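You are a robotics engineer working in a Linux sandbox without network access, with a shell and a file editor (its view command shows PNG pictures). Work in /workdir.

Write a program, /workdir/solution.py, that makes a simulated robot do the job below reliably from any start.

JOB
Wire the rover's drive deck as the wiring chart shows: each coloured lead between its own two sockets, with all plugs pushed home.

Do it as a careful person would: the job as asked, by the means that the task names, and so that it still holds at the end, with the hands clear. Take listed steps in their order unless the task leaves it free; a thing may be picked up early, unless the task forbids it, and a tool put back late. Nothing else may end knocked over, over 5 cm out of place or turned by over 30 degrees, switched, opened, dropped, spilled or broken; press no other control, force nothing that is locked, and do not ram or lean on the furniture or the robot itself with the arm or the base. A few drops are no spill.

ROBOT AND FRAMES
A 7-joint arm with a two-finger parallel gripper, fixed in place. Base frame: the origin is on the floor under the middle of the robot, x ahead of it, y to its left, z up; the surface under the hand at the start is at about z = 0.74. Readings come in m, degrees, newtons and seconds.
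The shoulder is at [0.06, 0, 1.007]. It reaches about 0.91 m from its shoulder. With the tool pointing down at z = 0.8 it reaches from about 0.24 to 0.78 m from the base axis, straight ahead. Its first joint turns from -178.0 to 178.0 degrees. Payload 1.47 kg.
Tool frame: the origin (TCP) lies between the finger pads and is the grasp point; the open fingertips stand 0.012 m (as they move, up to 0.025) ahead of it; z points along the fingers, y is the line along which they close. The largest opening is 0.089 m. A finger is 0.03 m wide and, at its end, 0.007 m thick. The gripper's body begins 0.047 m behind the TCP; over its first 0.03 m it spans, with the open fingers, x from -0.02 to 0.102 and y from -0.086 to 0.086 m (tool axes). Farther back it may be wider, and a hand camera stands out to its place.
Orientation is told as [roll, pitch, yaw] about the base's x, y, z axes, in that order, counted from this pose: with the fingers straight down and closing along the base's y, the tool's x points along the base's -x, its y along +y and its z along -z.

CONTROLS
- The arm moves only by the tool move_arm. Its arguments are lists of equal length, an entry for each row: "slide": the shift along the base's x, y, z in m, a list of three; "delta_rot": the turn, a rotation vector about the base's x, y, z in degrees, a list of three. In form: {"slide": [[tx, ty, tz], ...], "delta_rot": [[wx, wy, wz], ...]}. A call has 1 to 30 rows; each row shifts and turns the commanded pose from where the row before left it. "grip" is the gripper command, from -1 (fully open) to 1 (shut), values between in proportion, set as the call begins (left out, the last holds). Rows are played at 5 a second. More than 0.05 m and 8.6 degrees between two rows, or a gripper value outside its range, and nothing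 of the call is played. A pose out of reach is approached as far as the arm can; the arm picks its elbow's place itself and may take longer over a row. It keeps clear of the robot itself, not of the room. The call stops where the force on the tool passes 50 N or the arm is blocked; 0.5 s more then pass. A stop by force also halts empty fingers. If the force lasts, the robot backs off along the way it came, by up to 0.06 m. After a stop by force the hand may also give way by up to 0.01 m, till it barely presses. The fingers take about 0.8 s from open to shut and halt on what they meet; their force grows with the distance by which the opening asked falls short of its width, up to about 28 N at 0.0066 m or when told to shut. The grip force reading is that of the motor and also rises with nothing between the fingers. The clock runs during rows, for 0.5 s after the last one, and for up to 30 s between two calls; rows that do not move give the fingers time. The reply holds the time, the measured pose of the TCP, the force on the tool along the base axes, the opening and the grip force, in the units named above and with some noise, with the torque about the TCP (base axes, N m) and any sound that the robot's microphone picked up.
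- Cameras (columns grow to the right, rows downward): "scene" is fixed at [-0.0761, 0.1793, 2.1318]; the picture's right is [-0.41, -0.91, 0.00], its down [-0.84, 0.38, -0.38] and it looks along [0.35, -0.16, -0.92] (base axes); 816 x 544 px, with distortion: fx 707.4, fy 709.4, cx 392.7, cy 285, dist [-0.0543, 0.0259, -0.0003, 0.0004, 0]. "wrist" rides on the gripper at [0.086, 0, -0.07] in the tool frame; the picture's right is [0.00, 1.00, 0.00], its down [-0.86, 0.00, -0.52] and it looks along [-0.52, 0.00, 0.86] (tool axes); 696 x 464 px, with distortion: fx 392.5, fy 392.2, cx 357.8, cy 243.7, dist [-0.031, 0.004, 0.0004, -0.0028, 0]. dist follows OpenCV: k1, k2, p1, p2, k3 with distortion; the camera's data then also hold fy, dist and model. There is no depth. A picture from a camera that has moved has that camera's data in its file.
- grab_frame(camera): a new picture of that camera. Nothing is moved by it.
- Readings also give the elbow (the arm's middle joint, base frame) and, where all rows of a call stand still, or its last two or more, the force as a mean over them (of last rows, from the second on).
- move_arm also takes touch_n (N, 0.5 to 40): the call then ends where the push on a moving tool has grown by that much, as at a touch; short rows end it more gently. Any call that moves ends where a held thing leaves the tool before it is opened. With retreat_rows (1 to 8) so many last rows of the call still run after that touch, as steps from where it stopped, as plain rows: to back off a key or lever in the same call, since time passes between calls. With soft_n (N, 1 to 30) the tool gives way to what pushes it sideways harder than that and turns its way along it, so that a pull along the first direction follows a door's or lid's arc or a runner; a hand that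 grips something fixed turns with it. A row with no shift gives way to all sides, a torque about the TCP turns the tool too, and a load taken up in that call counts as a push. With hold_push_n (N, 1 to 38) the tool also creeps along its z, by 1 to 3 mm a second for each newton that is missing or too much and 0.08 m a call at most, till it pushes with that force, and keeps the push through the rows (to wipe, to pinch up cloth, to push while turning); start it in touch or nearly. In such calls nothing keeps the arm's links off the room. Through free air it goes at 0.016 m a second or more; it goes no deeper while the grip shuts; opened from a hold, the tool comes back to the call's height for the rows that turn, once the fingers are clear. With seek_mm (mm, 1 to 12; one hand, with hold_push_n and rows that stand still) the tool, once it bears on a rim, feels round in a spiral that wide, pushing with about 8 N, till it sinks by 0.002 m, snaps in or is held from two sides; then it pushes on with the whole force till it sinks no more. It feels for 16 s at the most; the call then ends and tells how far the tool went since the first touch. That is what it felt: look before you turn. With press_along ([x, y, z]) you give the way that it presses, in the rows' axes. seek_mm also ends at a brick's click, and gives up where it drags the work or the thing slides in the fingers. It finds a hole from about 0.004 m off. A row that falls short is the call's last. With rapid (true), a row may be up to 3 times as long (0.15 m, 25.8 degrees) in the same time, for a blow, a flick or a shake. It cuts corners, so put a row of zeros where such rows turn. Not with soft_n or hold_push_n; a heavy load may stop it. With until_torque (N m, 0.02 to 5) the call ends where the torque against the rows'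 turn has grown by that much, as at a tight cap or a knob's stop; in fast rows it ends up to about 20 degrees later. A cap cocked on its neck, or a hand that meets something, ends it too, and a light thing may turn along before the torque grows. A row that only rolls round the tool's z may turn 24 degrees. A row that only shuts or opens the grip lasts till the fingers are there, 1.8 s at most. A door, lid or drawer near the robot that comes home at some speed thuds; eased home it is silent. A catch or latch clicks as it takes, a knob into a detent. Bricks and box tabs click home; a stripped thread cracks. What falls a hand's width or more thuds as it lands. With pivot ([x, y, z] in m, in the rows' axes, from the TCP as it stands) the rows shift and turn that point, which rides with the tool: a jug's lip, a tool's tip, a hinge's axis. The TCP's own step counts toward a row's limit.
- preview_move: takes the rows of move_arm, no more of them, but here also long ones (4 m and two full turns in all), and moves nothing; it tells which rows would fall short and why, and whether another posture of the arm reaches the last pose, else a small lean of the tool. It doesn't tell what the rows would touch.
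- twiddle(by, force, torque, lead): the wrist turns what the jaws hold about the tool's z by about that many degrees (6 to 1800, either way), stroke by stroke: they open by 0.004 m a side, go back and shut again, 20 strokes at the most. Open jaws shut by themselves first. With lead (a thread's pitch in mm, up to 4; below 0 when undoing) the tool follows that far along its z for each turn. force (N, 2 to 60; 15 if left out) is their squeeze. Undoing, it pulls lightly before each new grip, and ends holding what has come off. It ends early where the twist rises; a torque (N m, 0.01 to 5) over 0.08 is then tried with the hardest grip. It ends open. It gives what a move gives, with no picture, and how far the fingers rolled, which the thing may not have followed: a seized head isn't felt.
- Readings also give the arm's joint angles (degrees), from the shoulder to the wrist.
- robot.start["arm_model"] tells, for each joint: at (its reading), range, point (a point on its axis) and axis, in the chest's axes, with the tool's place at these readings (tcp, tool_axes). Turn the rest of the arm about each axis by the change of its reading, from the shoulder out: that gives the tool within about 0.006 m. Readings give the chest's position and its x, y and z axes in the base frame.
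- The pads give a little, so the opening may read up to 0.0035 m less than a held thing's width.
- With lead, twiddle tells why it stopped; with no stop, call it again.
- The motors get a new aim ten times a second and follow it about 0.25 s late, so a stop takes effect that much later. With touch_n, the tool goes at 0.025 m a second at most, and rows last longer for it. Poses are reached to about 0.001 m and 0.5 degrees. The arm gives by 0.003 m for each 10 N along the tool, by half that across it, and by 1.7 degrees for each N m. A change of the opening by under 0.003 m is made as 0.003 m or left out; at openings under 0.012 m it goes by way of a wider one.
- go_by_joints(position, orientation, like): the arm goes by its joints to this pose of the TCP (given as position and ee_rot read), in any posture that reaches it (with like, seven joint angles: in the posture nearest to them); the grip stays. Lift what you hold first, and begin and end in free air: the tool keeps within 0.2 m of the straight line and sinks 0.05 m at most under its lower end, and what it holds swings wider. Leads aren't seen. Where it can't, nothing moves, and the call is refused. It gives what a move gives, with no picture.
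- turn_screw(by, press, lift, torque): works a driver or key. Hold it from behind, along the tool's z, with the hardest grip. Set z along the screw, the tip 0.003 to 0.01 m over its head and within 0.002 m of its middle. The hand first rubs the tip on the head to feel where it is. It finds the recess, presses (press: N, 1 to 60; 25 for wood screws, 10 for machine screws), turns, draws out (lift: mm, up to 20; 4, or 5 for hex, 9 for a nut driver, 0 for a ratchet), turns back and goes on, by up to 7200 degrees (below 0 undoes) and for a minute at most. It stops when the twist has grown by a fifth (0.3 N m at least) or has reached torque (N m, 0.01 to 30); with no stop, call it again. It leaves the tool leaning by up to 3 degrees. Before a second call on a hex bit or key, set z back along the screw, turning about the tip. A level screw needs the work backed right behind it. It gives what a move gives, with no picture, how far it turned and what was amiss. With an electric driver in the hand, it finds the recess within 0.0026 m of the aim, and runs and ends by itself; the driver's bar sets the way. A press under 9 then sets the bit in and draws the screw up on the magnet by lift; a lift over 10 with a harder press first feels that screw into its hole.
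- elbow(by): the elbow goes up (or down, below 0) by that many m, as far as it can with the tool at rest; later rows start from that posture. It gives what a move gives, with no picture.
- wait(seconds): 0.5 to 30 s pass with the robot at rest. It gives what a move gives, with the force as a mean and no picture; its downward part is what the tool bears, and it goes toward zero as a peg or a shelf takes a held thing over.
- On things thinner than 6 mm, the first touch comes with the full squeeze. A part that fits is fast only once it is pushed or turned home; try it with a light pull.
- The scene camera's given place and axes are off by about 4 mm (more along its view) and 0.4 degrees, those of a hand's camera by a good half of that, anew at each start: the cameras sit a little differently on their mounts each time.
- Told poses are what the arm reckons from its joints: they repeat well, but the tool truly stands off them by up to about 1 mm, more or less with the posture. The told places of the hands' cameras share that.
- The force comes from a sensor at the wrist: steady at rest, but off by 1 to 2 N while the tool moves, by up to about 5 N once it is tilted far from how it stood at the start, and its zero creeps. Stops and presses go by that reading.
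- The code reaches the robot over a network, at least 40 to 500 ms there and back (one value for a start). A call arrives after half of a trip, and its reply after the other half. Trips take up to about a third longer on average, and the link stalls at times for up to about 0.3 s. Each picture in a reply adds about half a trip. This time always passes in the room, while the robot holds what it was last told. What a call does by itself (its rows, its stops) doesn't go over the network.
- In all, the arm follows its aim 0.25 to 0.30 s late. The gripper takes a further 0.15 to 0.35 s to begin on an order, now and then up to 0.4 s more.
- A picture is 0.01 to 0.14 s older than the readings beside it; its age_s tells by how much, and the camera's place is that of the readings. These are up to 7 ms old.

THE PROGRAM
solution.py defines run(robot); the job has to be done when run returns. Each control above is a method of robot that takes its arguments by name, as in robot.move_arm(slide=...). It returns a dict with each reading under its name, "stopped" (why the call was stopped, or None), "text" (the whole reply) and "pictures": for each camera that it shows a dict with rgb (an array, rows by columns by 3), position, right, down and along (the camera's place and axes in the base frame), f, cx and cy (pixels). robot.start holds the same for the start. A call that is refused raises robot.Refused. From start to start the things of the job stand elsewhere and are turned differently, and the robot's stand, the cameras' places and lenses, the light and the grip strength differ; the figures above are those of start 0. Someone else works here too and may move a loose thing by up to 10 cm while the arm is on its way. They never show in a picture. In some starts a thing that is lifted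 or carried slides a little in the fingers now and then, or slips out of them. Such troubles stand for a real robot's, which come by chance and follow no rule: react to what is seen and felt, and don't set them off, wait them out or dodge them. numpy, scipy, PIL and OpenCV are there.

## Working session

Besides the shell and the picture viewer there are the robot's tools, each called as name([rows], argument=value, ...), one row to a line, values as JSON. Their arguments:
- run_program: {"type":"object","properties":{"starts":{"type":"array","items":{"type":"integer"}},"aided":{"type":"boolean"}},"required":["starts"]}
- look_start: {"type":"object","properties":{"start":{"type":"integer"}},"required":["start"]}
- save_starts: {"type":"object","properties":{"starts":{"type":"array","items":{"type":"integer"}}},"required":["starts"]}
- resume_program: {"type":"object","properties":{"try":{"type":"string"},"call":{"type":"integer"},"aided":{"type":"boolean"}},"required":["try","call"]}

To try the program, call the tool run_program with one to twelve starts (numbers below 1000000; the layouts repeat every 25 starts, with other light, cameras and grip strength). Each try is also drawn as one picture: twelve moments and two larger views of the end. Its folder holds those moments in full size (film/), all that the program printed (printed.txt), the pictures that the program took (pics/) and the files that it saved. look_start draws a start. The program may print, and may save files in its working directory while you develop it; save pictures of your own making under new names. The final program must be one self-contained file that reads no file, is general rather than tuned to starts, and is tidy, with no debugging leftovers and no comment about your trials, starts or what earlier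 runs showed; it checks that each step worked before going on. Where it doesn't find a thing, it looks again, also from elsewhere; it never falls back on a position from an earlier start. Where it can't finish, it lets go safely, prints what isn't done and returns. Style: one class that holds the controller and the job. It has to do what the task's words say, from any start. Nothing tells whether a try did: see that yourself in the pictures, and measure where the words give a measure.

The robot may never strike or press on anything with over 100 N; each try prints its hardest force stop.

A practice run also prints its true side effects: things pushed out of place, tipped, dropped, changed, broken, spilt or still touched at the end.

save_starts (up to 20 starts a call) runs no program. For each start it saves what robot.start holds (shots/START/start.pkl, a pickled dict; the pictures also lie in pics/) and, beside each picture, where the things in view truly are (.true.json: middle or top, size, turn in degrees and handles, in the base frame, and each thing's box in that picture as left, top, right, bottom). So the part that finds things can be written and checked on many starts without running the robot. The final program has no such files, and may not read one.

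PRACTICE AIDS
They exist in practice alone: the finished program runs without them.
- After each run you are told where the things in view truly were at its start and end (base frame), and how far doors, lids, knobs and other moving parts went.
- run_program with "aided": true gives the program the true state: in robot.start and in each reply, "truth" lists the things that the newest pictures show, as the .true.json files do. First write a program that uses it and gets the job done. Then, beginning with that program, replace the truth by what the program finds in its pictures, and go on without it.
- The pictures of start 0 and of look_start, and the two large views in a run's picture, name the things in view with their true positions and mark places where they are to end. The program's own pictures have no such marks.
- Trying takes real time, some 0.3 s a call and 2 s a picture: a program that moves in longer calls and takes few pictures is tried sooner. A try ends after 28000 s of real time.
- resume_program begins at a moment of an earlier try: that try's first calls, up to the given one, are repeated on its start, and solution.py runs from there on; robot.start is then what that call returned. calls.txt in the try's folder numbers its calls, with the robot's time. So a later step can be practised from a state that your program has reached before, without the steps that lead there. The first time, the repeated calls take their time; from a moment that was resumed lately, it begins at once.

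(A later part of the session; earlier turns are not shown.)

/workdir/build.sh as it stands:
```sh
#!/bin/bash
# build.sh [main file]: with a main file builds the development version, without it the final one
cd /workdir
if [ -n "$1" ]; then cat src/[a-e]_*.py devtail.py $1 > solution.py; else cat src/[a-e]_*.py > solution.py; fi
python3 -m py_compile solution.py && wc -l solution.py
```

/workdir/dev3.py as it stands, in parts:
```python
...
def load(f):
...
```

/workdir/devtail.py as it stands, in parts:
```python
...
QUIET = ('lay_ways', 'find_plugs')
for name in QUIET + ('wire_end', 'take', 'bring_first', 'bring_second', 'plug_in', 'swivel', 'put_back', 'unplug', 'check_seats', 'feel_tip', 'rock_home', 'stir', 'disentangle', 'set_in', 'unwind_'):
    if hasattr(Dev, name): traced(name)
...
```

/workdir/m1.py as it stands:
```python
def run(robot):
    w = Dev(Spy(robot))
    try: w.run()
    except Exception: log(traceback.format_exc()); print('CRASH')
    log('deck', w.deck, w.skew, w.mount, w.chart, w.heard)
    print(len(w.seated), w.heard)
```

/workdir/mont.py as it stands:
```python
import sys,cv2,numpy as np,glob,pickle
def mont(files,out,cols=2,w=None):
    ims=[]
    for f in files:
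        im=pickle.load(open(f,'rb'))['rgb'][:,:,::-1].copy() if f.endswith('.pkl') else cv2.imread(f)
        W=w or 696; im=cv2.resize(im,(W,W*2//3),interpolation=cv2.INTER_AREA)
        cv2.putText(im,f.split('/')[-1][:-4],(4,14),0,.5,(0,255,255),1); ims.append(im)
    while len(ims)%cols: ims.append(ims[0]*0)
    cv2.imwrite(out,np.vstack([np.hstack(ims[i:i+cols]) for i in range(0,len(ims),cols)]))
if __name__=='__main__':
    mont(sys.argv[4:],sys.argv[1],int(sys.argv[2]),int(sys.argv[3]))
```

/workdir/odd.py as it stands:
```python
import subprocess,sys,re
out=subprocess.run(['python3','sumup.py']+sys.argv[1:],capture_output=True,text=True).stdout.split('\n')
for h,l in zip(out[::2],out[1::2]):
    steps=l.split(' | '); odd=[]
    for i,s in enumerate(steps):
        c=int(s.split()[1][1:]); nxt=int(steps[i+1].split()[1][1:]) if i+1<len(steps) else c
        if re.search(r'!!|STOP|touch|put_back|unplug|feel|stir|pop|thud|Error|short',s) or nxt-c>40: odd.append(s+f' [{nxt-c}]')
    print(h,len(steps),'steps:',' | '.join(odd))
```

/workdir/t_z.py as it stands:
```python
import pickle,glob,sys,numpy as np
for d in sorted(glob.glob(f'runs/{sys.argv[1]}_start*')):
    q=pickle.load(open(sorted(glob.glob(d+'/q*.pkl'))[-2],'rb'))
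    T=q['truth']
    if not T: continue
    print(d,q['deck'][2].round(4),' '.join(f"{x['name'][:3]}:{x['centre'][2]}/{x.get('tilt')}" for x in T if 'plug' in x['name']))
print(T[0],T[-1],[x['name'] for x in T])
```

```bash
cd /workdir && sed -n 528,545p runs/025_start63/log.txt | cut -c1-250; sed -n 640,700p runs/025_start63/log.txt | cut -c1-250; python3 -c "
import pickle,glob
f=glob.glob('shots/*/start.pkl')[0]; d=pickle.load(open(f,'rb')); print(d['arm_model'])"
```

```text
  450 t767 mo5 hold=10 grip=1.0000 soft=1 [0.5898 0.1179 0.8081] [70.6 -30.2] F [-0.5, -1.0, 9.0] M [-0.01, -0.08, 0.04] 0.016 27.7 J  
rock_home [70.6 12] call 450
  451 t769 mo7 hold=35 soft=1 [0.5901 0.1183 0.8024] [70.3 -31.3] F [-2.4, -2.2, 33.5] M [0.0, 0.06, 0.07] 0.016 28.0 J  heard: snap
 set_in -> True
  452 t771 mo4 hold=2 soft=1 [0.5893 0.1179 0.8026] [70.7 -30.5] F [2.6, 0.9, 4.1] M [0.16, -0.24, 0.11] 0.016 27.7 J  
  453 t772 mo1 grip=0.4151 [0.5892 0.1179 0.8025] [70.7 -30.5] F [-1.1, -0.6, 0.9] M [0.17, -0.16, 0.06] 0.026 0.1 J  
  454 t774 mo3  [0.5878 0.1165 0.8345] [70.8 -30.7] F [-1.0, -0.7, 0.7] M [0.15, -0.13, 0.05] 0.026 0.1 J  
disentangle [] call 454
  455 t780 mo7 touc=4 [0.6110 0.1828 0.9326] [70.7 10.1] F [0.4, -0.1, -0.2] M [0.04, 0.07, 0.0] 0.026 0.0 J  
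  456 t781 mo4  [0.6104 0.1830 1.0124] [70.7 9.9] F [0.6, 0.0, -0.1] M [0.03, 0.09, 0.01] 0.026 0.0 J  
wire_end [white] call 456
take [white] call 456
  457 t785 go0  [0.5351 -0.2698 1.1699] [-90.0 17.8] F [-0.4, -0.3, 0.6] M [0.1, -0.05, 0.01] 0.026 0.3 J [-13, 10, -10, 74, -14, 88, 66] 
   pic 80 
 find_plugs -> [[[0.5385 -0.2645 0.7481 313.6 -0.0139 0.0081]] shot]
  460 t789 mo11 grip=0.4151 [0.4412 -0.3352 0.9084] [-46.4 42.4] F [-0.7, -0.1, 0.9] M [0.1, -0.01, 0.05] 0.026 0.1 J  
   pic 81 
   refit True [0.5384 -0.2644 0.7529 318.0 28.7 7.3] 1.8s
     pv would fall short: row 6, 7, 8, 9, 10 (row 6: joint 5, 6 at its end (1 is at the shoulder); short by 0.034 m and 18.0 degrees; another posture of the a
     pv would fall short: row 2, 3, 4, 5, 7, 8, 9, 10, 11, 12, 13, 14 (row 2: joint 7 at its end (1 is at the shoulder); short by 0.007 m and 2.0 degrees; ano
bring_second !! the socket is out of reach
wire_end !! the socket is out of reach
wire_end [white] call 553
put_back [] call 553
 lay_ways -> [-88.6 -84.6 -80.6 -68.6]
     pv would fall short: row 4, 5, 6, 7 (row 4: joint 6, 7 at its end (1 is at the shoulder); short by 0.005 m and 7.0 degrees; another posture of the arm re
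     pv would fall short: row 4, 5, 6, 7 (row 4: joint 6, 7 at its end (1 is at the shoulder); short by 0.004 m and 5.0 degrees; another posture of the arm re
     pv would fall short: row 4, 5, 6, 7 (row 4: joint 6, 7 at its end (1 is at the shoulder); short by 0.003 m and 3.0 degrees; another posture of the arm re
     pv would fall short: row 4, 5, 6 (row 4: joint 6, 7 at its end (1 is at the shoulder); short by 0.013 m and 8.0 degrees; another posture of the arm reach
     pv would fall short: row 4, 5, 6 (row 4: joint 6, 7 at its end (1 is at the shoulder); short by 0.011 m and 6.0 degrees; another posture of the arm reach
     pv would fall short: row 4, 5, 6 (row 4: joint 6, 7 at its end (1 is at the shoulder); short by 0.013 m and 11.0 degrees; another posture of the arm reac
     pv would fall short: row 4, 5, 6 (row 4: joint 6, 7 at its end (1 is at the shoulder); short by 0.013 m and 13.0 degrees; another posture of the arm reac
     pv would fall short: row 4, 5, 6 (row 4: joint 6, 7 at its end (1 is at the shoulder); short by 0.008 m and 3.0 degrees; another posture of the arm reach
     pv would fall short: row 3 (row 3: joint 7 at its end (1 is at the shoulder); short by 0.004 m and 1.0 degrees; another posture of the arm reaches the la
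     pv would fall short: row 4, 5, 6, 7 (row 4: joint 6, 7 at its end (1 is at the shoulder); short by 0.006 m and 9.0 degrees; another posture of the arm re
  565 t822 mo10  [0.6350 -0.2326 0.8019] [-52.8 45.1] F [-0.8, -0.3, 1.1] M [0.15, 0.0, 0.07] 0.016 27.8 J  
  566 t824 mo2 touc=5 [0.6340 -0.2338 0.7736] [-52.3 45.4] F [-0.8, -0.2, 1.6] M [0.13, -0.01, 0.08] 0.016 28.1 J  stopped in row 2: the force on the tool changed by as much as was asked; the commanded pose now lies on the row's line, as far along as
  567 t826 mo1 grip=0.4151 [0.6340 -0.2338 0.7736] [-52.3 45.4] F [-1.1, -0.3, 1.2] M [0.15, -0.03, 0.1] 0.026 0.1 J  
  568 t827 mo3  [0.6335 -0.2340 0.8084] [-52.3 45.4] F [-0.8, -0.2, 1.0] M [0.13, -0.01, 0.07] 0.026 0.1 J  
disentangle [] call 568
  569 t834 mo5 touc=4 [0.6763 -0.2887 0.9312] [-52.4 45.4] F [-1.0, -0.4, 0.9] M [0.14, -0.04, 0.09] 0.026 0.0 J  
  570 t835 mo4  [0.6760 -0.2885 0.9336] [-51.9 44.9] F [-1.0, -0.4, 1.0] M [0.15, -0.02, 0.1] 0.026 0.1 J  out of reach, approached as far as the arm can: row 2 (row 2: joint 7 at its end (1 is at the shoulder); short by 0.038 m and 7.0 degrees)
take [white] call 570
  571 t836 mo4  [0.6753 -0.2890 0.9350] [-51.9 44.8] F [-0.8, -0.4, 1.1] M [0.16, -0.01, 0.09] 0.026 0.1 J  out of reach, approached as far as the arm can: row 2 (row 2: joint 7 at its end (1 is at the shoulder); short by 0.038 m and 7.0 degrees)
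  572 t840 go0  [0.5354 -0.2688 1.1697] [-89.9 18.0] F [-0.4, -0.4, 0.9] M [0.13, -0.05, 0.01] 0.026 0.1 J [-10, 10, -15, 75, -14, 88, 66] 
   pic 83 
 find_plugs -> [[[0.6391 -0.2420 0.7509 324.3 11.0 14.1]] shot]
  575 t844 mo12 grip=0.4151 [0.5565 -0.3310 0.9124] [-35.9 42.0] F [-0.5, -0.2, 1.0] M [0.1, 0.03, 0.03] 0.026 0.0 J  
   pic 84 
   refit True [0.6383 -0.2424 0.7548 326.5 19.9 16.3] 0.3s
  578 t846 mo5 grip=0.3825 [0.6264 -0.2352 0.8478] [-33.6 40.1] F [-0.3, -0.1, 0.8] M [0.07, 0.05, 0.01] 0.026 0.0 J  
   pic 85 
   refit True [0.6384 -0.2416 0.7527 326.6 22.9 8.5] 4.2s
  581 t852 mo3 grip=0.4048 [0.6302 -0.2355 0.8067] [-33.0 37.1] F [-0.4, 0.0, 0.9] M [0.07, 0.03, 0.0] 0.026 0.0 J  
  582 t854 mo3 touc=8 [0.6301 -0.2361 0.7774] [-33.6 36.9] F [-0.2, -0.2, 0.9] M [0.08, 0.05, 0.02] 0.026 0.1 J  
  583 t856 mo1 grip=1.0000 [0.6301 -0.2361 0.7773] [-33.6 36.9] F [-0.3, -0.2, 1.0] M [0.09, 0.05, 0.02] 0.016 27.7 J  
  584 t857 mo2  [0.6299 -0.2365 0.8169] [-33.6 37.1] F [-0.5, -0.1, 0.6] M [0.07, 0.01, 0.03] 0.016 27.9 J  
bring_second [LF 4] call 584
  586 t862 mo13  [0.5900 -0.1348 0.8628] [-57.9 -25.9] F [0.2, 0.1, 0.1] M [-0.02, 0.03, 0.02] 0.016 27.8 J [-11, 38, -13, 80, 23, 85, 28] 
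plug_in [LF] call 586
   pic 86 believed [-6.3  0.  26.5] a30 off-vertical 4
set_in [[0.5829 -0.1214 0.7727] -57.9 -25.9] call 587
  588 t863 mo2  [0.5908 -0.1352 0.8341] [-57.9 -25.9] F [0.4, 0.1, 0.1] M [-0.02, 0.06, 0.03] 0.016 28.1 J  
  589 t864 mo2 touc=6 [0.5911 -0.1344 0.8195] [-57.9 -25.9] F [0.5, 0.0, 0.2] M [-0.01, 0.07, 0.03] 0.016 27.8 J  
  590 t871 mo3 hold=28 seek=6 soft=1 [0.5942 -0.1388 0.8030] [-57.0 -33.9] F [0.5, 0.2, 0.4] M [-0.02, 0.0, 0.01] 0.016 27.9 J  the tool went since the first touch: [0.0022, -0.0041, -0.0102] heard: snap stopped in row 3: it sank and bears again, or 
 set_in -> True
  591 t872 mo4 hold=2 soft=1 [0.5942 -0.1389 0.8029] [-57.0 -34.0] F [-0.3, 0.5, 3.0] M [-0.01, 0.04, 0.04] 0.016 28.1 J  
  592 t874 mo1 grip=0.4151 [0.5942 -0.1391 0.8018] [-57.0 -34.0] F [0.3, 0.4, 0.5] M [-0.08, 0.03, 0.04] 0.026 0.1 J  
  593 t875 mo3  [0.5945 -0.1386 0.8368] [-57.0 -34.0] F [0.3, 0.3, 0.4] M [-0.06, 0.04, 0.03] 0.026 0.1 J  
disentangle [] call 593
  594 t881 mo7 touc=4 [0.6329 -0.1975 0.9330] [-57.2 10.1] F [-0.1, -0.2, 0.7] M [0.05, 0.01, -0.01] 0.026 0.0 J  
  595 t883 mo4  [0.6325 -0.1980 1.0117] [-57.2 10.1] F [-0.2, -0.3, 0.6] M [0.07, 0.0, 0.0] 0.026 0.0 J  
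wire_end [pink] call 595
take [pink] call 595
  596 t885 go0  [0.5347 -0.2701 1.1688] [-90.1 18.0] F [-0.2, -0.5, 0.7] M [0.12, -0.02, -0.01] 0.026 0.1 J [-10, 10, -14, 75, -14, 88, 66] 
   pic 87 
 find_plugs -> [[[0.4608 -0.2918 0.7498 260.6 -10.6 0.4281]] shot]
  599 t888 mo8 grip=0.4151 [0.5822 -0.2935 0.9084] [-99.4 42.0] F [-1.4, -0.5, 1.4] M [0.22, -0.17, 0.12] 0.026 0.0 J  
   pic 88 
{'at': [-58.32, 1.88, 19.61, 108.2, -0.66, 70.01, 141.5], 'range': [[-175.0, 175.0], [-116.0, 118.0], [-175.0, 175.0], [-3.0, 181.0], [-175.0, 175.0], [-95.0, 178.0], [-175.0, 175.0]], 'point': [[0.06, 0.0, 0.0], [0.06, 0.0, 0.0], [0.0651, -0.0082, 0.2928], [0.106, -0.041, 0.2912], [0.3781, -0.2585, 0.247], [0.3781, -0.2585, 0.247], [0.4376, -0.3058, 0.1501]], 'axis': [[0.0, 0.0, 1.0], [0.851, 0.5252, 0.0], [0.0173, -0.028, 0.9995], [0.6255, 0.7802, 0.011], [0.7356, -0.5849, -0.3416], [0.6224, 0.7827, 0.0002], [0.0003, 0.0, -1.0]], 'slides': [False, False, False, False, False, False, False], 'tcp': [0.4377, -0.3058, 0.0003], 'tool_axes': [[-1.0, -0.0001, -0.0003], [-0.0001, 1.0, 0.0], [0.0003, 0.0, -1.0]]}
```

```bash
cd /workdir && python3 - <<'E'
s=open('devtail.py').read()
s=s.replace("'disentangle', 'set_in',","'disentangle', 'set_in', 'rake', 'push_fully',")
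open('devtail.py','w').write(s)
E
./build.sh m1.py && awk 'length>120' src/*.py
```

```text
1524 solution.py
```

run_program(starts=[88,93,97,92,95,81,83,98,87,76,79,84], aided=true)

```text
start 88: the program ran to its end; ended at 975 s after 548 calls; force stops 0; side effects: none; picture: runs/031_start88/film.png
truly, at the start (base frame, m): red lead middle [0.538, 0.351, 0.744]; red plug middle [0.402, 0.36, 0.748], turned -94.0 degrees; red plug middle [0.675, 0.341, 0.748], turned -94.0 degrees; yellow lead middle [0.584, -0.343, 0.744]; yellow plug middle [0.447, -0.335, 0.748], turned -94.0 degrees; yellow plug middle [0.72, -0.352, 0.748], turned -94.0 degrees; blue lead middle [0.527, 0.413, 0.744]; blue plug middle [0.39, 0.412, 0.748], turned -90.0 degrees; blue plug middle [0.664, 0.413, 0.748], turned -90.0 degrees; white lead middle [0.482, 0.228, 0.744]; white plug middle [0.345, 0.23, 0.748], turned -91.0 degrees; white plug middle [0.619, 0.226, 0.748], turned -91.0 degrees; green lead middle [0.483, -0.21, 0.744]; green plug middle [0.348, -0.187, 0.748], turned -101.0 degrees; green plug middle [0.618, -0.232, 0.748], turned -100.0 degrees; orange lead middle [0.5, 0.282, 0.744]
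truly, at the end (base frame, m): red lead middle [0.518, 0.121, 0.856]; red plug middle [0.505, 0.156, 0.787], turned -177.0 degrees; red plug middle [0.515, 0.064, 0.786], turned 175.0 degrees; yellow lead middle [0.543, 0.027, 0.848]; yellow plug middle [0.584, -0.013, 0.787], turned 43.0 degrees; yellow plug middle [0.515, 0.017, 0.787], turned -176.0 degrees; blue lead middle [0.47, -0.099, 0.839]; blue plug middle [0.406, -0.122, 0.787], turned -169.0 degrees; blue plug middle [0.515, -0.03, 0.786], turned -4.0 degrees; white lead middle [0.541, -0.119, 0.856]; white plug middle [0.515, -0.077, 0.786], turned 140.0 degrees; white plug middle [0.583, -0.122, 0.786], turned -145.0 degrees; green lead middle [0.535, 0.084, 0.857]; green plug middle [0.475, 0.064, 0.786], turned -37.0 degrees; green plug middle [0.583, 0.098, 0.786], turned -35.0 degrees; orange lead middle [0.441, 0.071, 0.855]
16 of 16 plugs are home.
16 {'snap': 16, 'pop': 0}

start 93: the program ran to its end; ended at 966 s after 492 calls; force stops 0; side effects: none; picture: runs/031_start93/film.png
truly, at the start (base frame, m): red lead middle [0.474, 0.216, 0.744]; red plug middle [0.339, 0.194, 0.748], turned -82.0 degrees; red plug middle [0.609, 0.236, 0.748], turned -85.0 degrees; yellow lead middle [0.372, -0.516, 0.744]; yellow plug middle [0.235, -0.512, 0.748], turned -92.0 degrees; yellow plug middle [0.508, -0.522, 0.748], turned -92.0 degrees; blue lead middle [0.389, 0.258, 0.744]; blue plug middle [0.257, 0.291, 0.748], turned -99.0 degrees; blue plug middle [0.519, 0.214, 0.748], turned -110.0 degrees; white lead middle [0.46, 0.091, 0.746]; white plug middle [0.326, 0.06, 0.748], turned -76.0 degrees; white plug middle [0.594, 0.115, 0.748], turned -81.0 degrees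; green lead middle [0.403, -0.387, 0.744]; green plug middle [0.539, -0.373, 0.748], turned -84.0 degrees; orange lead middle [0.405, 0.093, 0.744]; orange plug middle [0.275, 0.131, 0.748], turned -103.0 degrees
truly, at the end (base frame, m): red lead middle [0.397, -0.029, 0.855]; red plug middle [0.415, -0.086, 0.786], turned 32.0 degrees; red plug middle [0.405, 0.005, 0.786], turned 0.0 degrees; yellow lead middle [0.442, -0.124, 0.849]; yellow plug middle [0.483, -0.162, 0.786], turned 69.0 degrees; yellow plug middle [0.415, -0.133, 0.786], turned 177.0 degrees; blue lead middle [0.372, -0.243, 0.846]; blue plug middle [0.415, -0.18, 0.786], turned -147.0 degrees; blue plug middle [0.307, -0.272, 0.786], turned 132.0 degrees; white lead middle [0.447, -0.266, 0.858]; white plug middle [0.483, -0.272, 0.786], turned 43.0 degrees; white plug middle [0.415, -0.227, 0.786], turned -5.0 degrees; green lead middle [0.432, -0.055, 0.855]; green plug middle [0.375, -0.086, 0.786], turned -29.0 degrees; green plug middle [0.483, -0.052, 0.786], turned -68.0 degrees; orange lead middle [0.326, -0.101, 0.853]
16 of 16 plugs are home.
16 {'snap': 16, 'pop': 0}

start 97: the program ran to its end; ended at 1003 s after 488 calls; force stops 0; side effects: none; picture: runs/031_start97/film.png
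truly, at the start (base frame, m): red lead middle [0.579, 0.324, 0.744]; red plug middle [0.442, 0.321, 0.748], turned -90.0 degrees; red plug middle [0.715, 0.322, 0.748], turned -93.0 degrees; yellow lead middle [0.478, -0.343, 0.744]; yellow plug middle [0.341, -0.342, 0.748], turned -91.0 degrees; yellow plug middle [0.615, -0.344, 0.748], turned -91.0 degrees; blue lead middle [0.536, 0.429, 0.744]; blue plug middle [0.4, 0.442, 0.748], turned -95.0 degrees; blue plug middle [0.672, 0.416, 0.748], turned -95.0 degrees; white lead middle [0.499, 0.237, 0.744]; white plug middle [0.362, 0.23, 0.748], turned -87.0 degrees; white plug middle [0.635, 0.245, 0.748], turned -87.0 degrees; green lead middle [0.536, -0.205, 0.744]; green plug middle [0.4, -0.205, 0.748], turned -90.0 degrees; green plug middle [0.673, -0.205, 0.748], turned -90.0 degrees; orange lead middle [0.464, 0.329, 0.744]
truly, at the end (base frame, m): red lead middle [0.532, 0.105, 0.849]; red plug middle [0.505, 0.155, 0.786], turned -177.0 degrees; red plug middle [0.515, 0.064, 0.786], turned 130.0 degrees; yellow lead middle [0.541, 0.028, 0.848]; yellow plug middle [0.583, -0.012, 0.786], turned 45.0 degrees; yellow plug middle [0.515, 0.017, 0.786], turned -176.0 degrees; blue lead middle [0.474, -0.09, 0.847]; blue plug middle [0.407, -0.122, 0.786], turned -48.0 degrees; blue plug middle [0.515, -0.03, 0.786], turned 55.0 degrees; white lead middle [0.553, -0.115, 0.858]; white plug middle [0.583, -0.123, 0.786], turned 16.0 degrees; white plug middle [0.515, -0.077, 0.787], turned 3.0 degrees; green lead middle [0.528, 0.097, 0.855]; green plug middle [0.583, 0.098, 0.786], turned 144.0 degrees; green plug middle [0.475, 0.064, 0.787], turned -171.0 degrees; orange lead middle [0.44,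 0.055, 0.803]
16 of 16 plugs are home.
16 {'snap': 16, 'pop': 0}

start 92: the program ran to its end; ended at 882 s after 511 calls; force stops 0; side effects: none; picture: runs/031_start92/film.png
truly, at the start (base frame, m): red lead middle [0.378, 0.402, 0.744]; red plug middle [0.241, 0.393, 0.748], turned -86.0 degrees; red plug middle [0.514, 0.41, 0.748], turned -86.0 degrees; yellow lead middle [0.359, -0.297, 0.744]; yellow plug middle [0.222, -0.312, 0.748], turned -84.0 degrees; yellow plug middle [0.494, -0.283, 0.748], turned -84.0 degrees; blue lead middle [0.404, 0.504, 0.744]; blue plug middle [0.276, 0.551, 0.748], turned -110.0 degrees; blue plug middle [0.533, 0.457, 0.748], turned -110.0 degrees; white lead middle [0.366, 0.254, 0.744]; white plug middle [0.229, 0.248, 0.748], turned -87.0 degrees; white plug middle [0.503, 0.261, 0.748], turned -87.0 degrees; green lead middle [0.473, -0.219, 0.744]; green plug middle [0.341, -0.187, 0.748], turned -104.0 degrees; green plug middle [0.605, -0.254, 0.748], turned -107.0 degrees; orange lead middle [0.482, 0.358, 0.744]
truly, at the end (base frame, m): red lead middle [0.414, 0.17, 0.856]; red plug middle [0.415, 0.114, 0.786], turned -9.0 degrees; red plug middle [0.405, 0.204, 0.787], turned 4.0 degrees; yellow lead middle [0.442, 0.075, 0.85]; yellow plug middle [0.483, 0.038, 0.786], turned 80.0 degrees; yellow plug middle [0.415, 0.067, 0.786], turned 177.0 degrees; blue lead middle [0.366, -0.038, 0.851]; blue plug middle [0.307, -0.072, 0.786], turned -16.0 degrees; blue plug middle [0.415, 0.02, 0.786], turned 1.0 degrees; white lead middle [0.433, -0.077, 0.832]; white plug middle [0.415, -0.026, 0.788], turned 146.0 degrees; white plug middle [0.483, -0.072, 0.787], turned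 -129.0 degrees; green lead middle [0.427, 0.147, 0.855]; green plug middle [0.375, 0.114, 0.786], turned 5.0 degrees; green plug middle [0.483, 0.148, 0.786], turned -41.0 degrees; orange lead middle [0.341, 0.123, 0.855]
16 of 16 plugs are home.
16 {'snap': 16, 'pop': 0}

start 95: the program ran to its end; ended at 962 s after 498 calls; force stops 0; side effects: none; picture: runs/031_start95/film.png
truly, at the start (base frame, m): red lead middle [0.548, 0.341, 0.744]; red plug middle [0.412, 0.35, 0.748], turned -94.0 degrees; red plug middle [0.685, 0.332, 0.748], turned -94.0 degrees; yellow lead middle [0.553, -0.231, 0.744]; yellow plug middle [0.417, -0.214, 0.748], turned -97.0 degrees; yellow plug middle [0.688, -0.249, 0.748], turned -97.0 degrees; blue lead middle [0.586, 0.386, 0.744]; blue plug middle [0.449, 0.388, 0.748], turned -91.0 degrees; blue plug middle [0.723, 0.384, 0.748], turned -91.0 degrees; white lead middle [0.462, 0.21, 0.744]; white plug middle [0.331, 0.177, 0.748], turned -69.0 degrees; white plug middle [0.596, 0.234, 0.748], turned -77.0 degrees; green lead middle [0.459, -0.221, 0.744]; green plug middle [0.322, -0.224, 0.748], turned -89.0 degrees; green plug middle [0.595, -0.217, 0.748], turned -89.0 degrees; orange lead middle [0.471, 0.286, 0.744]
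truly, at the end (base frame, m): red lead middle [0.516, 0.116, 0.859]; red plug middle [0.505, 0.156, 0.787], turned -162.0 degrees; red plug middle [0.515, 0.064, 0.786], turned 174.0 degrees; yellow lead middle [0.541, 0.029, 0.848]; yellow plug middle [0.583, -0.012, 0.786], turned 45.0 degrees; yellow plug middle [0.515, 0.017, 0.786], turned -176.0 degrees; blue lead middle [0.471, -0.094, 0.846]; blue plug middle [0.407, -0.122, 0.786], turned -47.0 degrees; blue plug middle [0.515, -0.03, 0.786], turned 9.0 degrees; white lead middle [0.529, -0.124, 0.806]; white plug middle [0.583, -0.122, 0.786], turned 33.0 degrees; white plug middle [0.515, -0.077, 0.786], turned -42.0 degrees; green lead middle [0.534, 0.085, 0.858]; green plug middle [0.583, 0.098, 0.786], turned 146.0 degrees; green plug middle [0.475, 0.064, 0.787], turned 144.0 degrees; orange lead middle [0.447, 0.07, 0.856]
16 of 16 plugs are home.
16 {'snap': 16, 'pop': 0}

start 81: the program ran to its end; ended at 843 s after 454 calls; force stops 0; side effects: none; picture: runs/031_start81/film.png
truly, at the start (base frame, m): red lead middle [0.493, 0.299, 0.744]; red plug middle [0.357, 0.294, 0.748], turned -88.0 degrees; red plug middle [0.63, 0.305, 0.748], turned -88.0 degrees; yellow lead middle [0.551, -0.409, 0.744]; yellow plug middle [0.417, -0.436, 0.748], turned -79.0 degrees; yellow plug middle [0.685, -0.382, 0.748], turned -79.0 degrees; blue lead middle [0.6, 0.33, 0.744]; blue plug middle [0.466, 0.355, 0.748], turned -101.0 degrees; blue plug middle [0.735, 0.305, 0.748], turned -101.0 degrees; white lead middle [0.554, 0.185, 0.744]; white plug middle [0.418, 0.181, 0.748], turned -85.0 degrees; white plug middle [0.691, 0.179, 0.748], turned -94.0 degrees; green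 lead middle [0.51, -0.266, 0.744]; green plug middle [0.374, -0.271, 0.748], turned -88.0 degrees; green plug middle [0.647, -0.262, 0.748], turned -88.0 degrees; orange lead middle [0.469, 0.221, 0.744]
truly, at the end (base frame, m): red lead middle [0.52, 0.068, 0.856]; red plug middle [0.515, 0.014, 0.787], turned -12.0 degrees; red plug middle [0.505, 0.105, 0.786], turned 12.0 degrees; yellow lead middle [0.543, -0.021, 0.848]; yellow plug middle [0.583, -0.062, 0.786], turned 39.0 degrees; yellow plug middle [0.515, -0.033, 0.786], turned 176.0 degrees; blue lead middle [0.473, -0.142, 0.847]; blue plug middle [0.515, -0.08, 0.786], turned -130.0 degrees; blue plug middle [0.407, -0.172, 0.786], turned 140.0 degrees; white lead middle [0.536, -0.18, 0.834]; white plug middle [0.583, -0.172, 0.786], turned 8.0 degrees; white plug middle [0.515, -0.127, 0.786], turned -32.0 degrees; green lead middle [0.534, 0.034, 0.857]; green plug middle [0.475, 0.014, 0.786], turned -42.0 degrees; green plug middle [0.583, 0.048, 0.786], turned -40.0 degrees; orange lead middle [0.43, 0.005, 0.856]
16 of 16 plugs are home.
16 {'snap': 16, 'pop': 0}

start 83: the program ran to its end; ended at 884 s after 462 calls; force stops 0; side effects: none; picture: runs/031_start83/film.png
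truly, at the start (base frame, m): red lead middle [0.516, 0.308, 0.744]; red plug middle [0.38, 0.301, 0.748], turned -87.0 degrees; red plug middle [0.653, 0.314, 0.748], turned -87.0 degrees; yellow lead middle [0.598, -0.418, 0.744]; yellow plug middle [0.461, -0.419, 0.748], turned -89.0 degrees; yellow plug middle [0.735, -0.416, 0.748], turned -89.0 degrees; blue lead middle [0.471, 0.381, 0.744]; blue plug middle [0.336, 0.367, 0.748], turned -84.0 degrees; blue plug middle [0.607, 0.396, 0.748], turned -84.0 degrees; white lead middle [0.507, 0.182, 0.744]; white plug middle [0.371, 0.193, 0.748], turned -94.0 degrees; white plug middle [0.643, 0.172, 0.748], turned -94.0 degrees; green lead middle [0.572, -0.261, 0.744]; green plug middle [0.435, -0.262, 0.748], turned -89.0 degrees; green plug middle [0.708, -0.259, 0.748], turned -89.0 degrees; orange lead middle [0.472, 0.252, 0.744]
truly, at the end (base frame, m): red lead middle [0.51, 0.075, 0.851]; red plug middle [0.505, 0.105, 0.787], turned 179.0 degrees; red plug middle [0.515, 0.014, 0.786], turned 168.0 degrees; yellow lead middle [0.543, -0.02, 0.845]; yellow plug middle [0.583, -0.062, 0.786], turned 39.0 degrees; yellow plug middle [0.515, -0.034, 0.787], turned 179.0 degrees; blue lead middle [0.467, -0.144, 0.845]; blue plug middle [0.407, -0.171, 0.787], turned -131.0 degrees; blue plug middle [0.515, -0.08, 0.786], turned -11.0 degrees; white lead middle [0.543, -0.171, 0.855]; white plug middle [0.583, -0.173, 0.787], turned 12.0 degrees; white plug middle [0.515, -0.127, 0.786], turned -32.0 degrees; green lead middle [0.533, 0.054, 0.846]; green plug middle [0.583, 0.048, 0.786], turned 50.0 degrees; green plug middle [0.475, 0.014, 0.786], turned 138.0 degrees; orange lead middle [0.429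, 0.002, 0.855]
16 of 16 plugs are home.
16 {'snap': 16, 'pop': 0}

start 98: the program ran to its end; ended at 948 s after 554 calls; force stops 0; side effects: none; picture: runs/031_start98/film.png
truly, at the start (base frame, m): red lead middle [0.602, 0.425, 0.744]; red plug middle [0.481, 0.489, 0.748], turned -117.0 degrees; red plug middle [0.724, 0.363, 0.748], turned -116.0 degrees; yellow lead middle [0.601, -0.29, 0.744]; yellow plug middle [0.464, -0.282, 0.748], turned -93.0 degrees; yellow plug middle [0.737, -0.297, 0.748], turned -93.0 degrees; blue lead middle [0.476, 0.476, 0.744]; blue plug middle [0.347, 0.52, 0.748], turned -111.0 degrees; blue plug middle [0.609, 0.445, 0.748], turned -99.0 degrees; white lead middle [0.464, 0.265, 0.745]; white plug middle [0.329, 0.242, 0.748], turned -84.0 degrees; white plug middle [0.598, 0.292, 0.748], turned -80.0 degrees; green lead middle [0.488, -0.163, 0.744]; green plug middle [0.352, -0.145, 0.748], turned -97.0 degrees; green plug middle [0.623, -0.18, 0.748], turned -97.0 degrees; orange lead middle [0.537, 0.269, 0.744]
truly, at the end (base frame, m): red lead middle [0.531, 0.169, 0.846]; red plug middle [0.505, 0.205, 0.786], turned -171.0 degrees; red plug middle [0.515, 0.114, 0.786], turned -179.0 degrees; yellow lead middle [0.54, 0.075, 0.852]; yellow plug middle [0.515, 0.067, 0.787], turned 9.0 degrees; yellow plug middle [0.583, 0.038, 0.786], turned -132.0 degrees; blue lead middle [0.467, -0.044, 0.845]; blue plug middle [0.406, -0.072, 0.787], turned -42.0 degrees; blue plug middle [0.515, 0.02, 0.787], turned 2.0 degrees; white lead middle [0.542, -0.067, 0.857]; white plug middle [0.583, -0.072, 0.786], turned 38.0 degrees; white plug middle [0.515, -0.027, 0.786], turned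 -34.0 degrees; green lead middle [0.51, 0.145, 0.845]; green plug middle [0.474, 0.114, 0.787], turned 90.0 degrees; green plug middle [0.583, 0.148, 0.786], turned -16.0 degrees; orange lead middle [0.431, 0.107, 0.858]
16 of 16 plugs are home.
16 {'snap': 17, 'pop': 1}

start 87: the program ran to its end; ended at 832 s after 491 calls; force stops 0; side effects: none; picture: runs/031_start87/film.png
truly, at the start (base frame, m): red lead middle [0.503, 0.151, 0.744]; red plug middle [0.373, 0.11, 0.748], turned -72.0 degrees; red plug middle [0.634, 0.193, 0.748], turned -73.0 degrees; yellow lead middle [0.42, -0.458, 0.744]; yellow plug middle [0.283, -0.457, 0.748], turned -90.0 degrees; yellow plug middle [0.557, -0.459, 0.748], turned -90.0 degrees; blue lead middle [0.436, 0.263, 0.744]; blue plug middle [0.301, 0.282, 0.748], turned -98.0 degrees; blue plug middle [0.572, 0.244, 0.748], turned -98.0 degrees; white lead middle [0.358, 0.125, 0.745]; white plug middle [0.224, 0.097, 0.748], turned -78.0 degrees; white plug middle [0.492, 0.15, 0.753], turned -80.0 degrees; green lead middle [0.38, -0.302, 0.744]; green plug middle [0.244, -0.292, 0.748], turned -95.0 degrees; green plug middle [0.517, -0.312, 0.748], turned -95.0 degrees; orange lead middle [0.492, 0.162, 0.746]
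truly, at the end (base frame, m): red lead middle [0.409, 0.025, 0.853]; red plug middle [0.405, 0.055, 0.787], turned 177.0 degrees; red plug middle [0.415, -0.036, 0.786], turned 175.0 degrees; yellow lead middle [0.444, -0.075, 0.85]; yellow plug middle [0.415, -0.083, 0.786], turned 5.0 degrees; yellow plug middle [0.484, -0.112, 0.787], turned -104.0 degrees; blue lead middle [0.367, -0.194, 0.846]; blue plug middle [0.307, -0.222, 0.786], turned -42.0 degrees; blue plug middle [0.415, -0.13, 0.786], turned -6.0 degrees; white lead middle [0.44, -0.218, 0.856]; white plug middle [0.415, -0.177, 0.786], turned 138.0 degrees; white plug middle [0.483, -0.222, 0.786], turned -132.0 degrees; green lead middle [0.434, -0.009, 0.856]; green plug middle [0.483, -0.002, 0.786], turned 120.0 degrees; green plug middle [0.375, -0.036, 0.786], turned 147.0 degrees; orange lead middle [0.328, -0.049, 0.856]
16 of 16 plugs are home.
16 {'snap': 16, 'pop': 0}

start 76: the program ran to its end; ended at 863 s after 452 calls; force stops 0; side effects: none; picture: runs/031_start76/film.png
truly, at the start (base frame, m): red lead middle [0.45, 0.234, 0.744]; red plug middle [0.313, 0.231, 0.748], turned -89.0 degrees; red plug middle [0.586, 0.237, 0.748], turned -89.0 degrees; yellow lead middle [0.458, -0.448, 0.744]; yellow plug middle [0.323, -0.427, 0.748], turned -99.0 degrees; yellow plug middle [0.593, -0.469, 0.748], turned -99.0 degrees; blue lead middle [0.391, 0.277, 0.744]; blue plug middle [0.254, 0.272, 0.748], turned -88.0 degrees; blue plug middle [0.528, 0.281, 0.748], turned -88.0 degrees; white lead middle [0.457, 0.127, 0.744]; white plug middle [0.322, 0.152, 0.748], turned -100.0 degrees; white plug middle [0.592, 0.109, 0.748], turned -93.0 degrees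; green lead middle [0.387, -0.327, 0.744]; green plug middle [0.253, -0.299, 0.748], turned -102.0 degrees; green plug middle [0.521, -0.354, 0.748], turned -102.0 degrees; orange lead middle [0.368, 0.121, 0.744]
truly, at the end (base frame, m): red lead middle [0.411, 0.022, 0.856]; red plug middle [0.415, -0.036, 0.786], turned -4.0 degrees; red plug middle [0.405, 0.055, 0.786], turned -7.0 degrees; yellow lead middle [0.444, -0.077, 0.853]; yellow plug middle [0.415, -0.083, 0.786], turned 1.0 degrees; yellow plug middle [0.484, -0.112, 0.787], turned -105.0 degrees; blue lead middle [0.366, -0.188, 0.849]; blue plug middle [0.415, -0.13, 0.787], turned 144.0 degrees; blue plug middle [0.307, -0.222, 0.786], turned 92.0 degrees; white lead middle [0.439, -0.216, 0.857]; white plug middle [0.483, -0.222, 0.786], turned 47.0 degrees; white plug middle [0.415, -0.177, 0.786], turned -43.0 degrees; green lead middle [0.428, -0.002, 0.854]; green plug middle [0.375, -0.036, 0.786], turned 9.0 degrees; green plug middle [0.483, -0.002, 0.786], turned -61.0 degrees; orange lead middle [0.328, -0.046, 0.856]
16 of 16 plugs are home.
16 {'snap': 16, 'pop': 0}

start 79: the program ran to its end; ended at 1087 s after 650 calls; force stops 0; side effects: none; picture: runs/031_start79/film.png
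truly, at the start (base frame, m): red lead middle [0.409, 0.212, 0.744]; red plug middle [0.273, 0.21, 0.748], turned -89.0 degrees; red plug middle [0.546, 0.214, 0.748], turned -89.0 degrees; yellow lead middle [0.464, -0.415, 0.744]; yellow plug middle [0.327, -0.416, 0.748], turned -90.0 degrees; yellow plug middle [0.601, -0.415, 0.748], turned -90.0 degrees; blue lead middle [0.387, 0.297, 0.744]; blue plug middle [0.252, 0.283, 0.748], turned -84.0 degrees; blue plug middle [0.524, 0.311, 0.748], turned -84.0 degrees; white lead middle [0.391, 0.069, 0.744]; white plug middle [0.254, 0.075, 0.748], turned -92.0 degrees; white plug middle [0.527, 0.064, 0.748], turned -92.0 degrees; green lead middle [0.448, -0.367, 0.744]; green plug middle [0.311, -0.371, 0.748], turned -90.0 degrees; green plug middle [0.584, -0.358, 0.748], turned -86.0 degrees; orange lead middle [0.385, 0.151, 0.744]
truly, at the end (base frame, m): red lead middle [0.428, -0.044, 0.855]; red plug middle [0.405, 0.005, 0.786], turned -180.0 degrees; red plug middle [0.416, -0.086, 0.787], turned 168.0 degrees; yellow lead middle [0.432, -0.122, 0.838]; yellow plug middle [0.483, -0.162, 0.786], turned 71.0 degrees; yellow plug middle [0.415, -0.133, 0.786], turned 176.0 degrees; blue lead middle [0.367, -0.24, 0.85]; blue plug middle [0.307, -0.272, 0.786], turned -45.0 degrees; blue plug middle [0.415, -0.18, 0.787], turned 18.0 degrees; white lead middle [0.441, -0.268, 0.857]; white plug middle [0.414, -0.228, 0.787], turned 150.0 degrees; white plug middle [0.483, -0.272, 0.786], turned -107.0 degrees; green lead middle [0.424, -0.045, 0.85]; green plug middle [0.483, -0.052, 0.786], turned 113.0 degrees; green plug middle [0.374, -0.086, 0.787], turned 180.0 degrees; orange lead middle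 [0.33, -0.095, 0.857]
16 of 16 plugs are home.
16 {'snap': 18, 'pop': 2}

start 84: the program ran to its end; ended at 783 s after 480 calls; force stops 0; side effects: none; picture: runs/031_start84/film.png
truly, at the start (base frame, m): red lead middle [0.402, 0.246, 0.744]; red plug middle [0.265, 0.24, 0.748], turned -88.0 degrees; red plug middle [0.539, 0.252, 0.748], turned -88.0 degrees; yellow lead middle [0.489, -0.424, 0.744]; yellow plug middle [0.353, -0.431, 0.748], turned -87.0 degrees; yellow plug middle [0.626, -0.417, 0.748], turned -87.0 degrees; blue lead middle [0.479, 0.274, 0.744]; blue plug middle [0.343, 0.279, 0.748], turned -92.0 degrees; blue plug middle [0.616, 0.269, 0.748], turned -92.0 degrees; white lead middle [0.385, 0.141, 0.744]; white plug middle [0.25, 0.16, 0.748], turned -98.0 degrees; white plug middle [0.521, 0.123, 0.748], turned -98.0 degrees; green lead middle [0.512, -0.338, 0.744]; green plug middle [0.38, -0.37, 0.748], turned -81.0 degrees; green plug middle [0.643, -0.301, 0.748], turned -77.0 degrees; orange lead middle [0.369, 0.199, 0.744]
truly, at the end (base frame, m): red lead middle [0.415, 0.02, 0.857]; red plug middle [0.415, -0.037, 0.787], turned -4.0 degrees; red plug middle [0.405, 0.055, 0.786], turned 6.0 degrees; yellow lead middle [0.443, -0.076, 0.852]; yellow plug middle [0.415, -0.084, 0.787], turned 2.0 degrees; yellow plug middle [0.483, -0.112, 0.786], turned -104.0 degrees; blue lead middle [0.368, -0.194, 0.845]; blue plug middle [0.415, -0.13, 0.786], turned 173.0 degrees; blue plug middle [0.307, -0.222, 0.786], turned 137.0 degrees; white lead middle [0.436, -0.218, 0.855]; white plug middle [0.415, -0.177, 0.786], turned 138.0 degrees; white plug middle [0.482, -0.222, 0.787],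 turned -133.0 degrees; green lead middle [0.435, -0.007, 0.855]; green plug middle [0.483, -0.002, 0.786], turned 119.0 degrees; green plug middle [0.375, -0.036, 0.786], turned 146.0 degrees; orange lead middle [0.328, -0.048, 0.855]
16 of 16 plugs are home.
16 {'snap': 16, 'pop': 0}
```

```bash
cd /workdir; python3 odd.py 031 | fold -w 230; fs=""; for d in runs/031_start*; do f=$(ls $d/q*.png | tail -2 | head -1); fs="$fs $f"; done; python3 mont.py v/a.png 3 696 $fs; python3 t_z.py 031 | head -12
```

```text
== 031_start76 t 862 16 steps: 
== 031_start79 t 1087 28 steps: pur c263 >RM snap [50] | ora c337 >RR snap [45] | gre c411 !!take:plug is out of reach(c419,p69) [8] | gre c419 !!take:plug is out of reach(c430,p73) [11] | gre c430 !!take:plug is out of reach(c441
,p77) [11] | gre c441 unplug touch(c445) !!unplug:fingers did not close on the plugged-in end(c449,p77) [8] | gre c449 !!take:plug is out of reach(c455,p80) [6] | gre c455 !!take:plug is out of reach(c466,p84) [11] | gre c466 !!ta
ke:plug is out of reach(c477,p88) [11] | gre c557 unplug pop(c562) >5 snap(c572) [20] | gre c577 !!take:plug is out of reach(c581,p103) [4] | gre c581 !!take:plug is out of reach(c587,p105) [6] | gre c587 !!take:plug is out of rea
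ch(c593,p107) [6] | gre c593 unplug pop(c599) >5 rock_home snap(c611) touch(c615) [26]
== 031_start81 t 842 16 steps: 
== 031_start83 t 884 16 steps: pur c202 >7 sw46 rock_home stir snap [52]
== 031_start84 t 783 17 steps: pur c206 !!take:e was no room to take the plug(c224,p40) [18]
== 031_start87 t 832 17 steps: red c18 !!take:plug is out of reach(c28,p13) [10] | gre c122 touch(c135) >5 snap [31]
== 031_start88 t 975 19 steps: pur c205 !!take:e was no room to take the plug(c223,p41) [18] | blu c331 >RF rock_home stir rock_home stir !!plug_in:plug did not go home(c377,p63) [46] | blu c377 >RF rock_home stir rock_home stir !
!plug_in:plug did not go home(c410,p66) [33] | blu c410 put_back >RF snap [31]
== 031_start92 t 882 17 steps: blu c323 >RF snap short(c347) [24] | gre c347 short(c348) short(c350) short(c352) >LR rock_home snap(c374) [32] | whi c379 touch(c416) !!take:fingers did not close on the plug(c419,p72) [40]
== 031_start93 t 965 17 steps: pur c220 !!take:e was no room to take the plug(c238,p42) [18]
== 031_start95 t 961 16 steps: blu c313 touch(c326) touch(c340) >RF snap [52] | gre c365 >LR snap [55]
== 031_start97 t 1002 17 steps: pur c214 !!take:e was no room to take the plug(c232,p40) [18]
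== 031_start98 t 948 20 steps: gre c350 touch(c387) !!take:fingers did not close on the plug(c390,p64) [40] | gre c390 touch(c403) !!take:fingers did not close on the plug(c406,p67) [16] | gre c406 touch(c418) !!take:fingers did n
ot close on the plug(c421,p70) [15] | gre c421 unplug pop(c427) >5 snap(c437) [21]
runs/031_start76 0.7721 red:0.786/0 red:0.786/0 yel:0.786/0 yel:0.787/2 blu:0.787/2 blu:0.786/0 whi:0.786/0 whi:0.786/0 gre:0.786/1 gre:0.786/0
runs/031_start79 0.7725 red:0.786/1 red:0.787/3 yel:0.786/0 yel:0.786/0 blu:0.786/1 blu:0.787/1 whi:0.787/2 whi:0.786/1 gre:0.786/1 gre:0.787/3
runs/031_start81 0.7727 red:0.787/1 red:0.786/0 yel:0.786/0 yel:0.786/1 blu:0.786/0 blu:0.786/2 whi:0.786/1 whi:0.786/0 gre:0.786/1 gre:0.786/0
runs/031_start83 0.7723 red:0.787/2 red:0.786/1 yel:0.786/1 yel:0.787/2 blu:0.787/2 blu:0.786/1 whi:0.787/3 whi:0.786/0 gre:0.786/1 gre:0.786/1
runs/031_start84 0.7724 red:0.787/2 red:0.786/1 yel:0.787/2 yel:0.786/1 blu:0.786/1 blu:0.786/1 whi:0.786/1 whi:0.787/2 gre:0.786/1 gre:0.786/0
runs/031_start87 0.7724 red:0.787/1 red:0.786/1 yel:0.786/0 yel:0.787/3 blu:0.786/0 blu:0.786/1 whi:0.786/0 whi:0.786/0 gre:0.786/0 gre:0.786/1
runs/031_start88 0.7721 red:0.787/3 red:0.786/1 yel:0.787/4 yel:0.787/1 blu:0.787/2 blu:0.786/0 whi:0.786/0 whi:0.786/1 gre:0.786/0 gre:0.786/1
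runs/031_start92 0.7725 red:0.786/1 red:0.787/2 yel:0.786/0 yel:0.786/0 blu:0.786/0 blu:0.786/0 whi:0.788/2 whi:0.787/1 gre:0.786/0 gre:0.786/1
runs/031_start93 0.7723 red:0.786/0 red:0.786/0 yel:0.786/1 yel:0.786/0 blu:0.786/0 blu:0.786/0 whi:0.786/0 whi:0.786/1 gre:0.786/0 gre:0.786/0
runs/031_start95 0.7724 red:0.787/2 red:0.786/1 yel:0.786/0 yel:0.786/0 blu:0.786/0 blu:0.786/0 whi:0.786/1 whi:0.786/0 gre:0.786/1 gre:0.787/0
runs/031_start97 0.7721 red:0.786/0 red:0.786/0 yel:0.786/1 yel:0.786/0 blu:0.786/1 blu:0.786/0 whi:0.786/2 whi:0.787/0 gre:0.786/1 gre:0.787/1
runs/031_start98 0.7721 red:0.786/0 red:0.786/0 yel:0.787/1 yel:0.786/0 blu:0.787/2 blu:0.787/2 whi:0.786/1 whi:0.786/1 gre:0.787/2 gre:0.786/1
```

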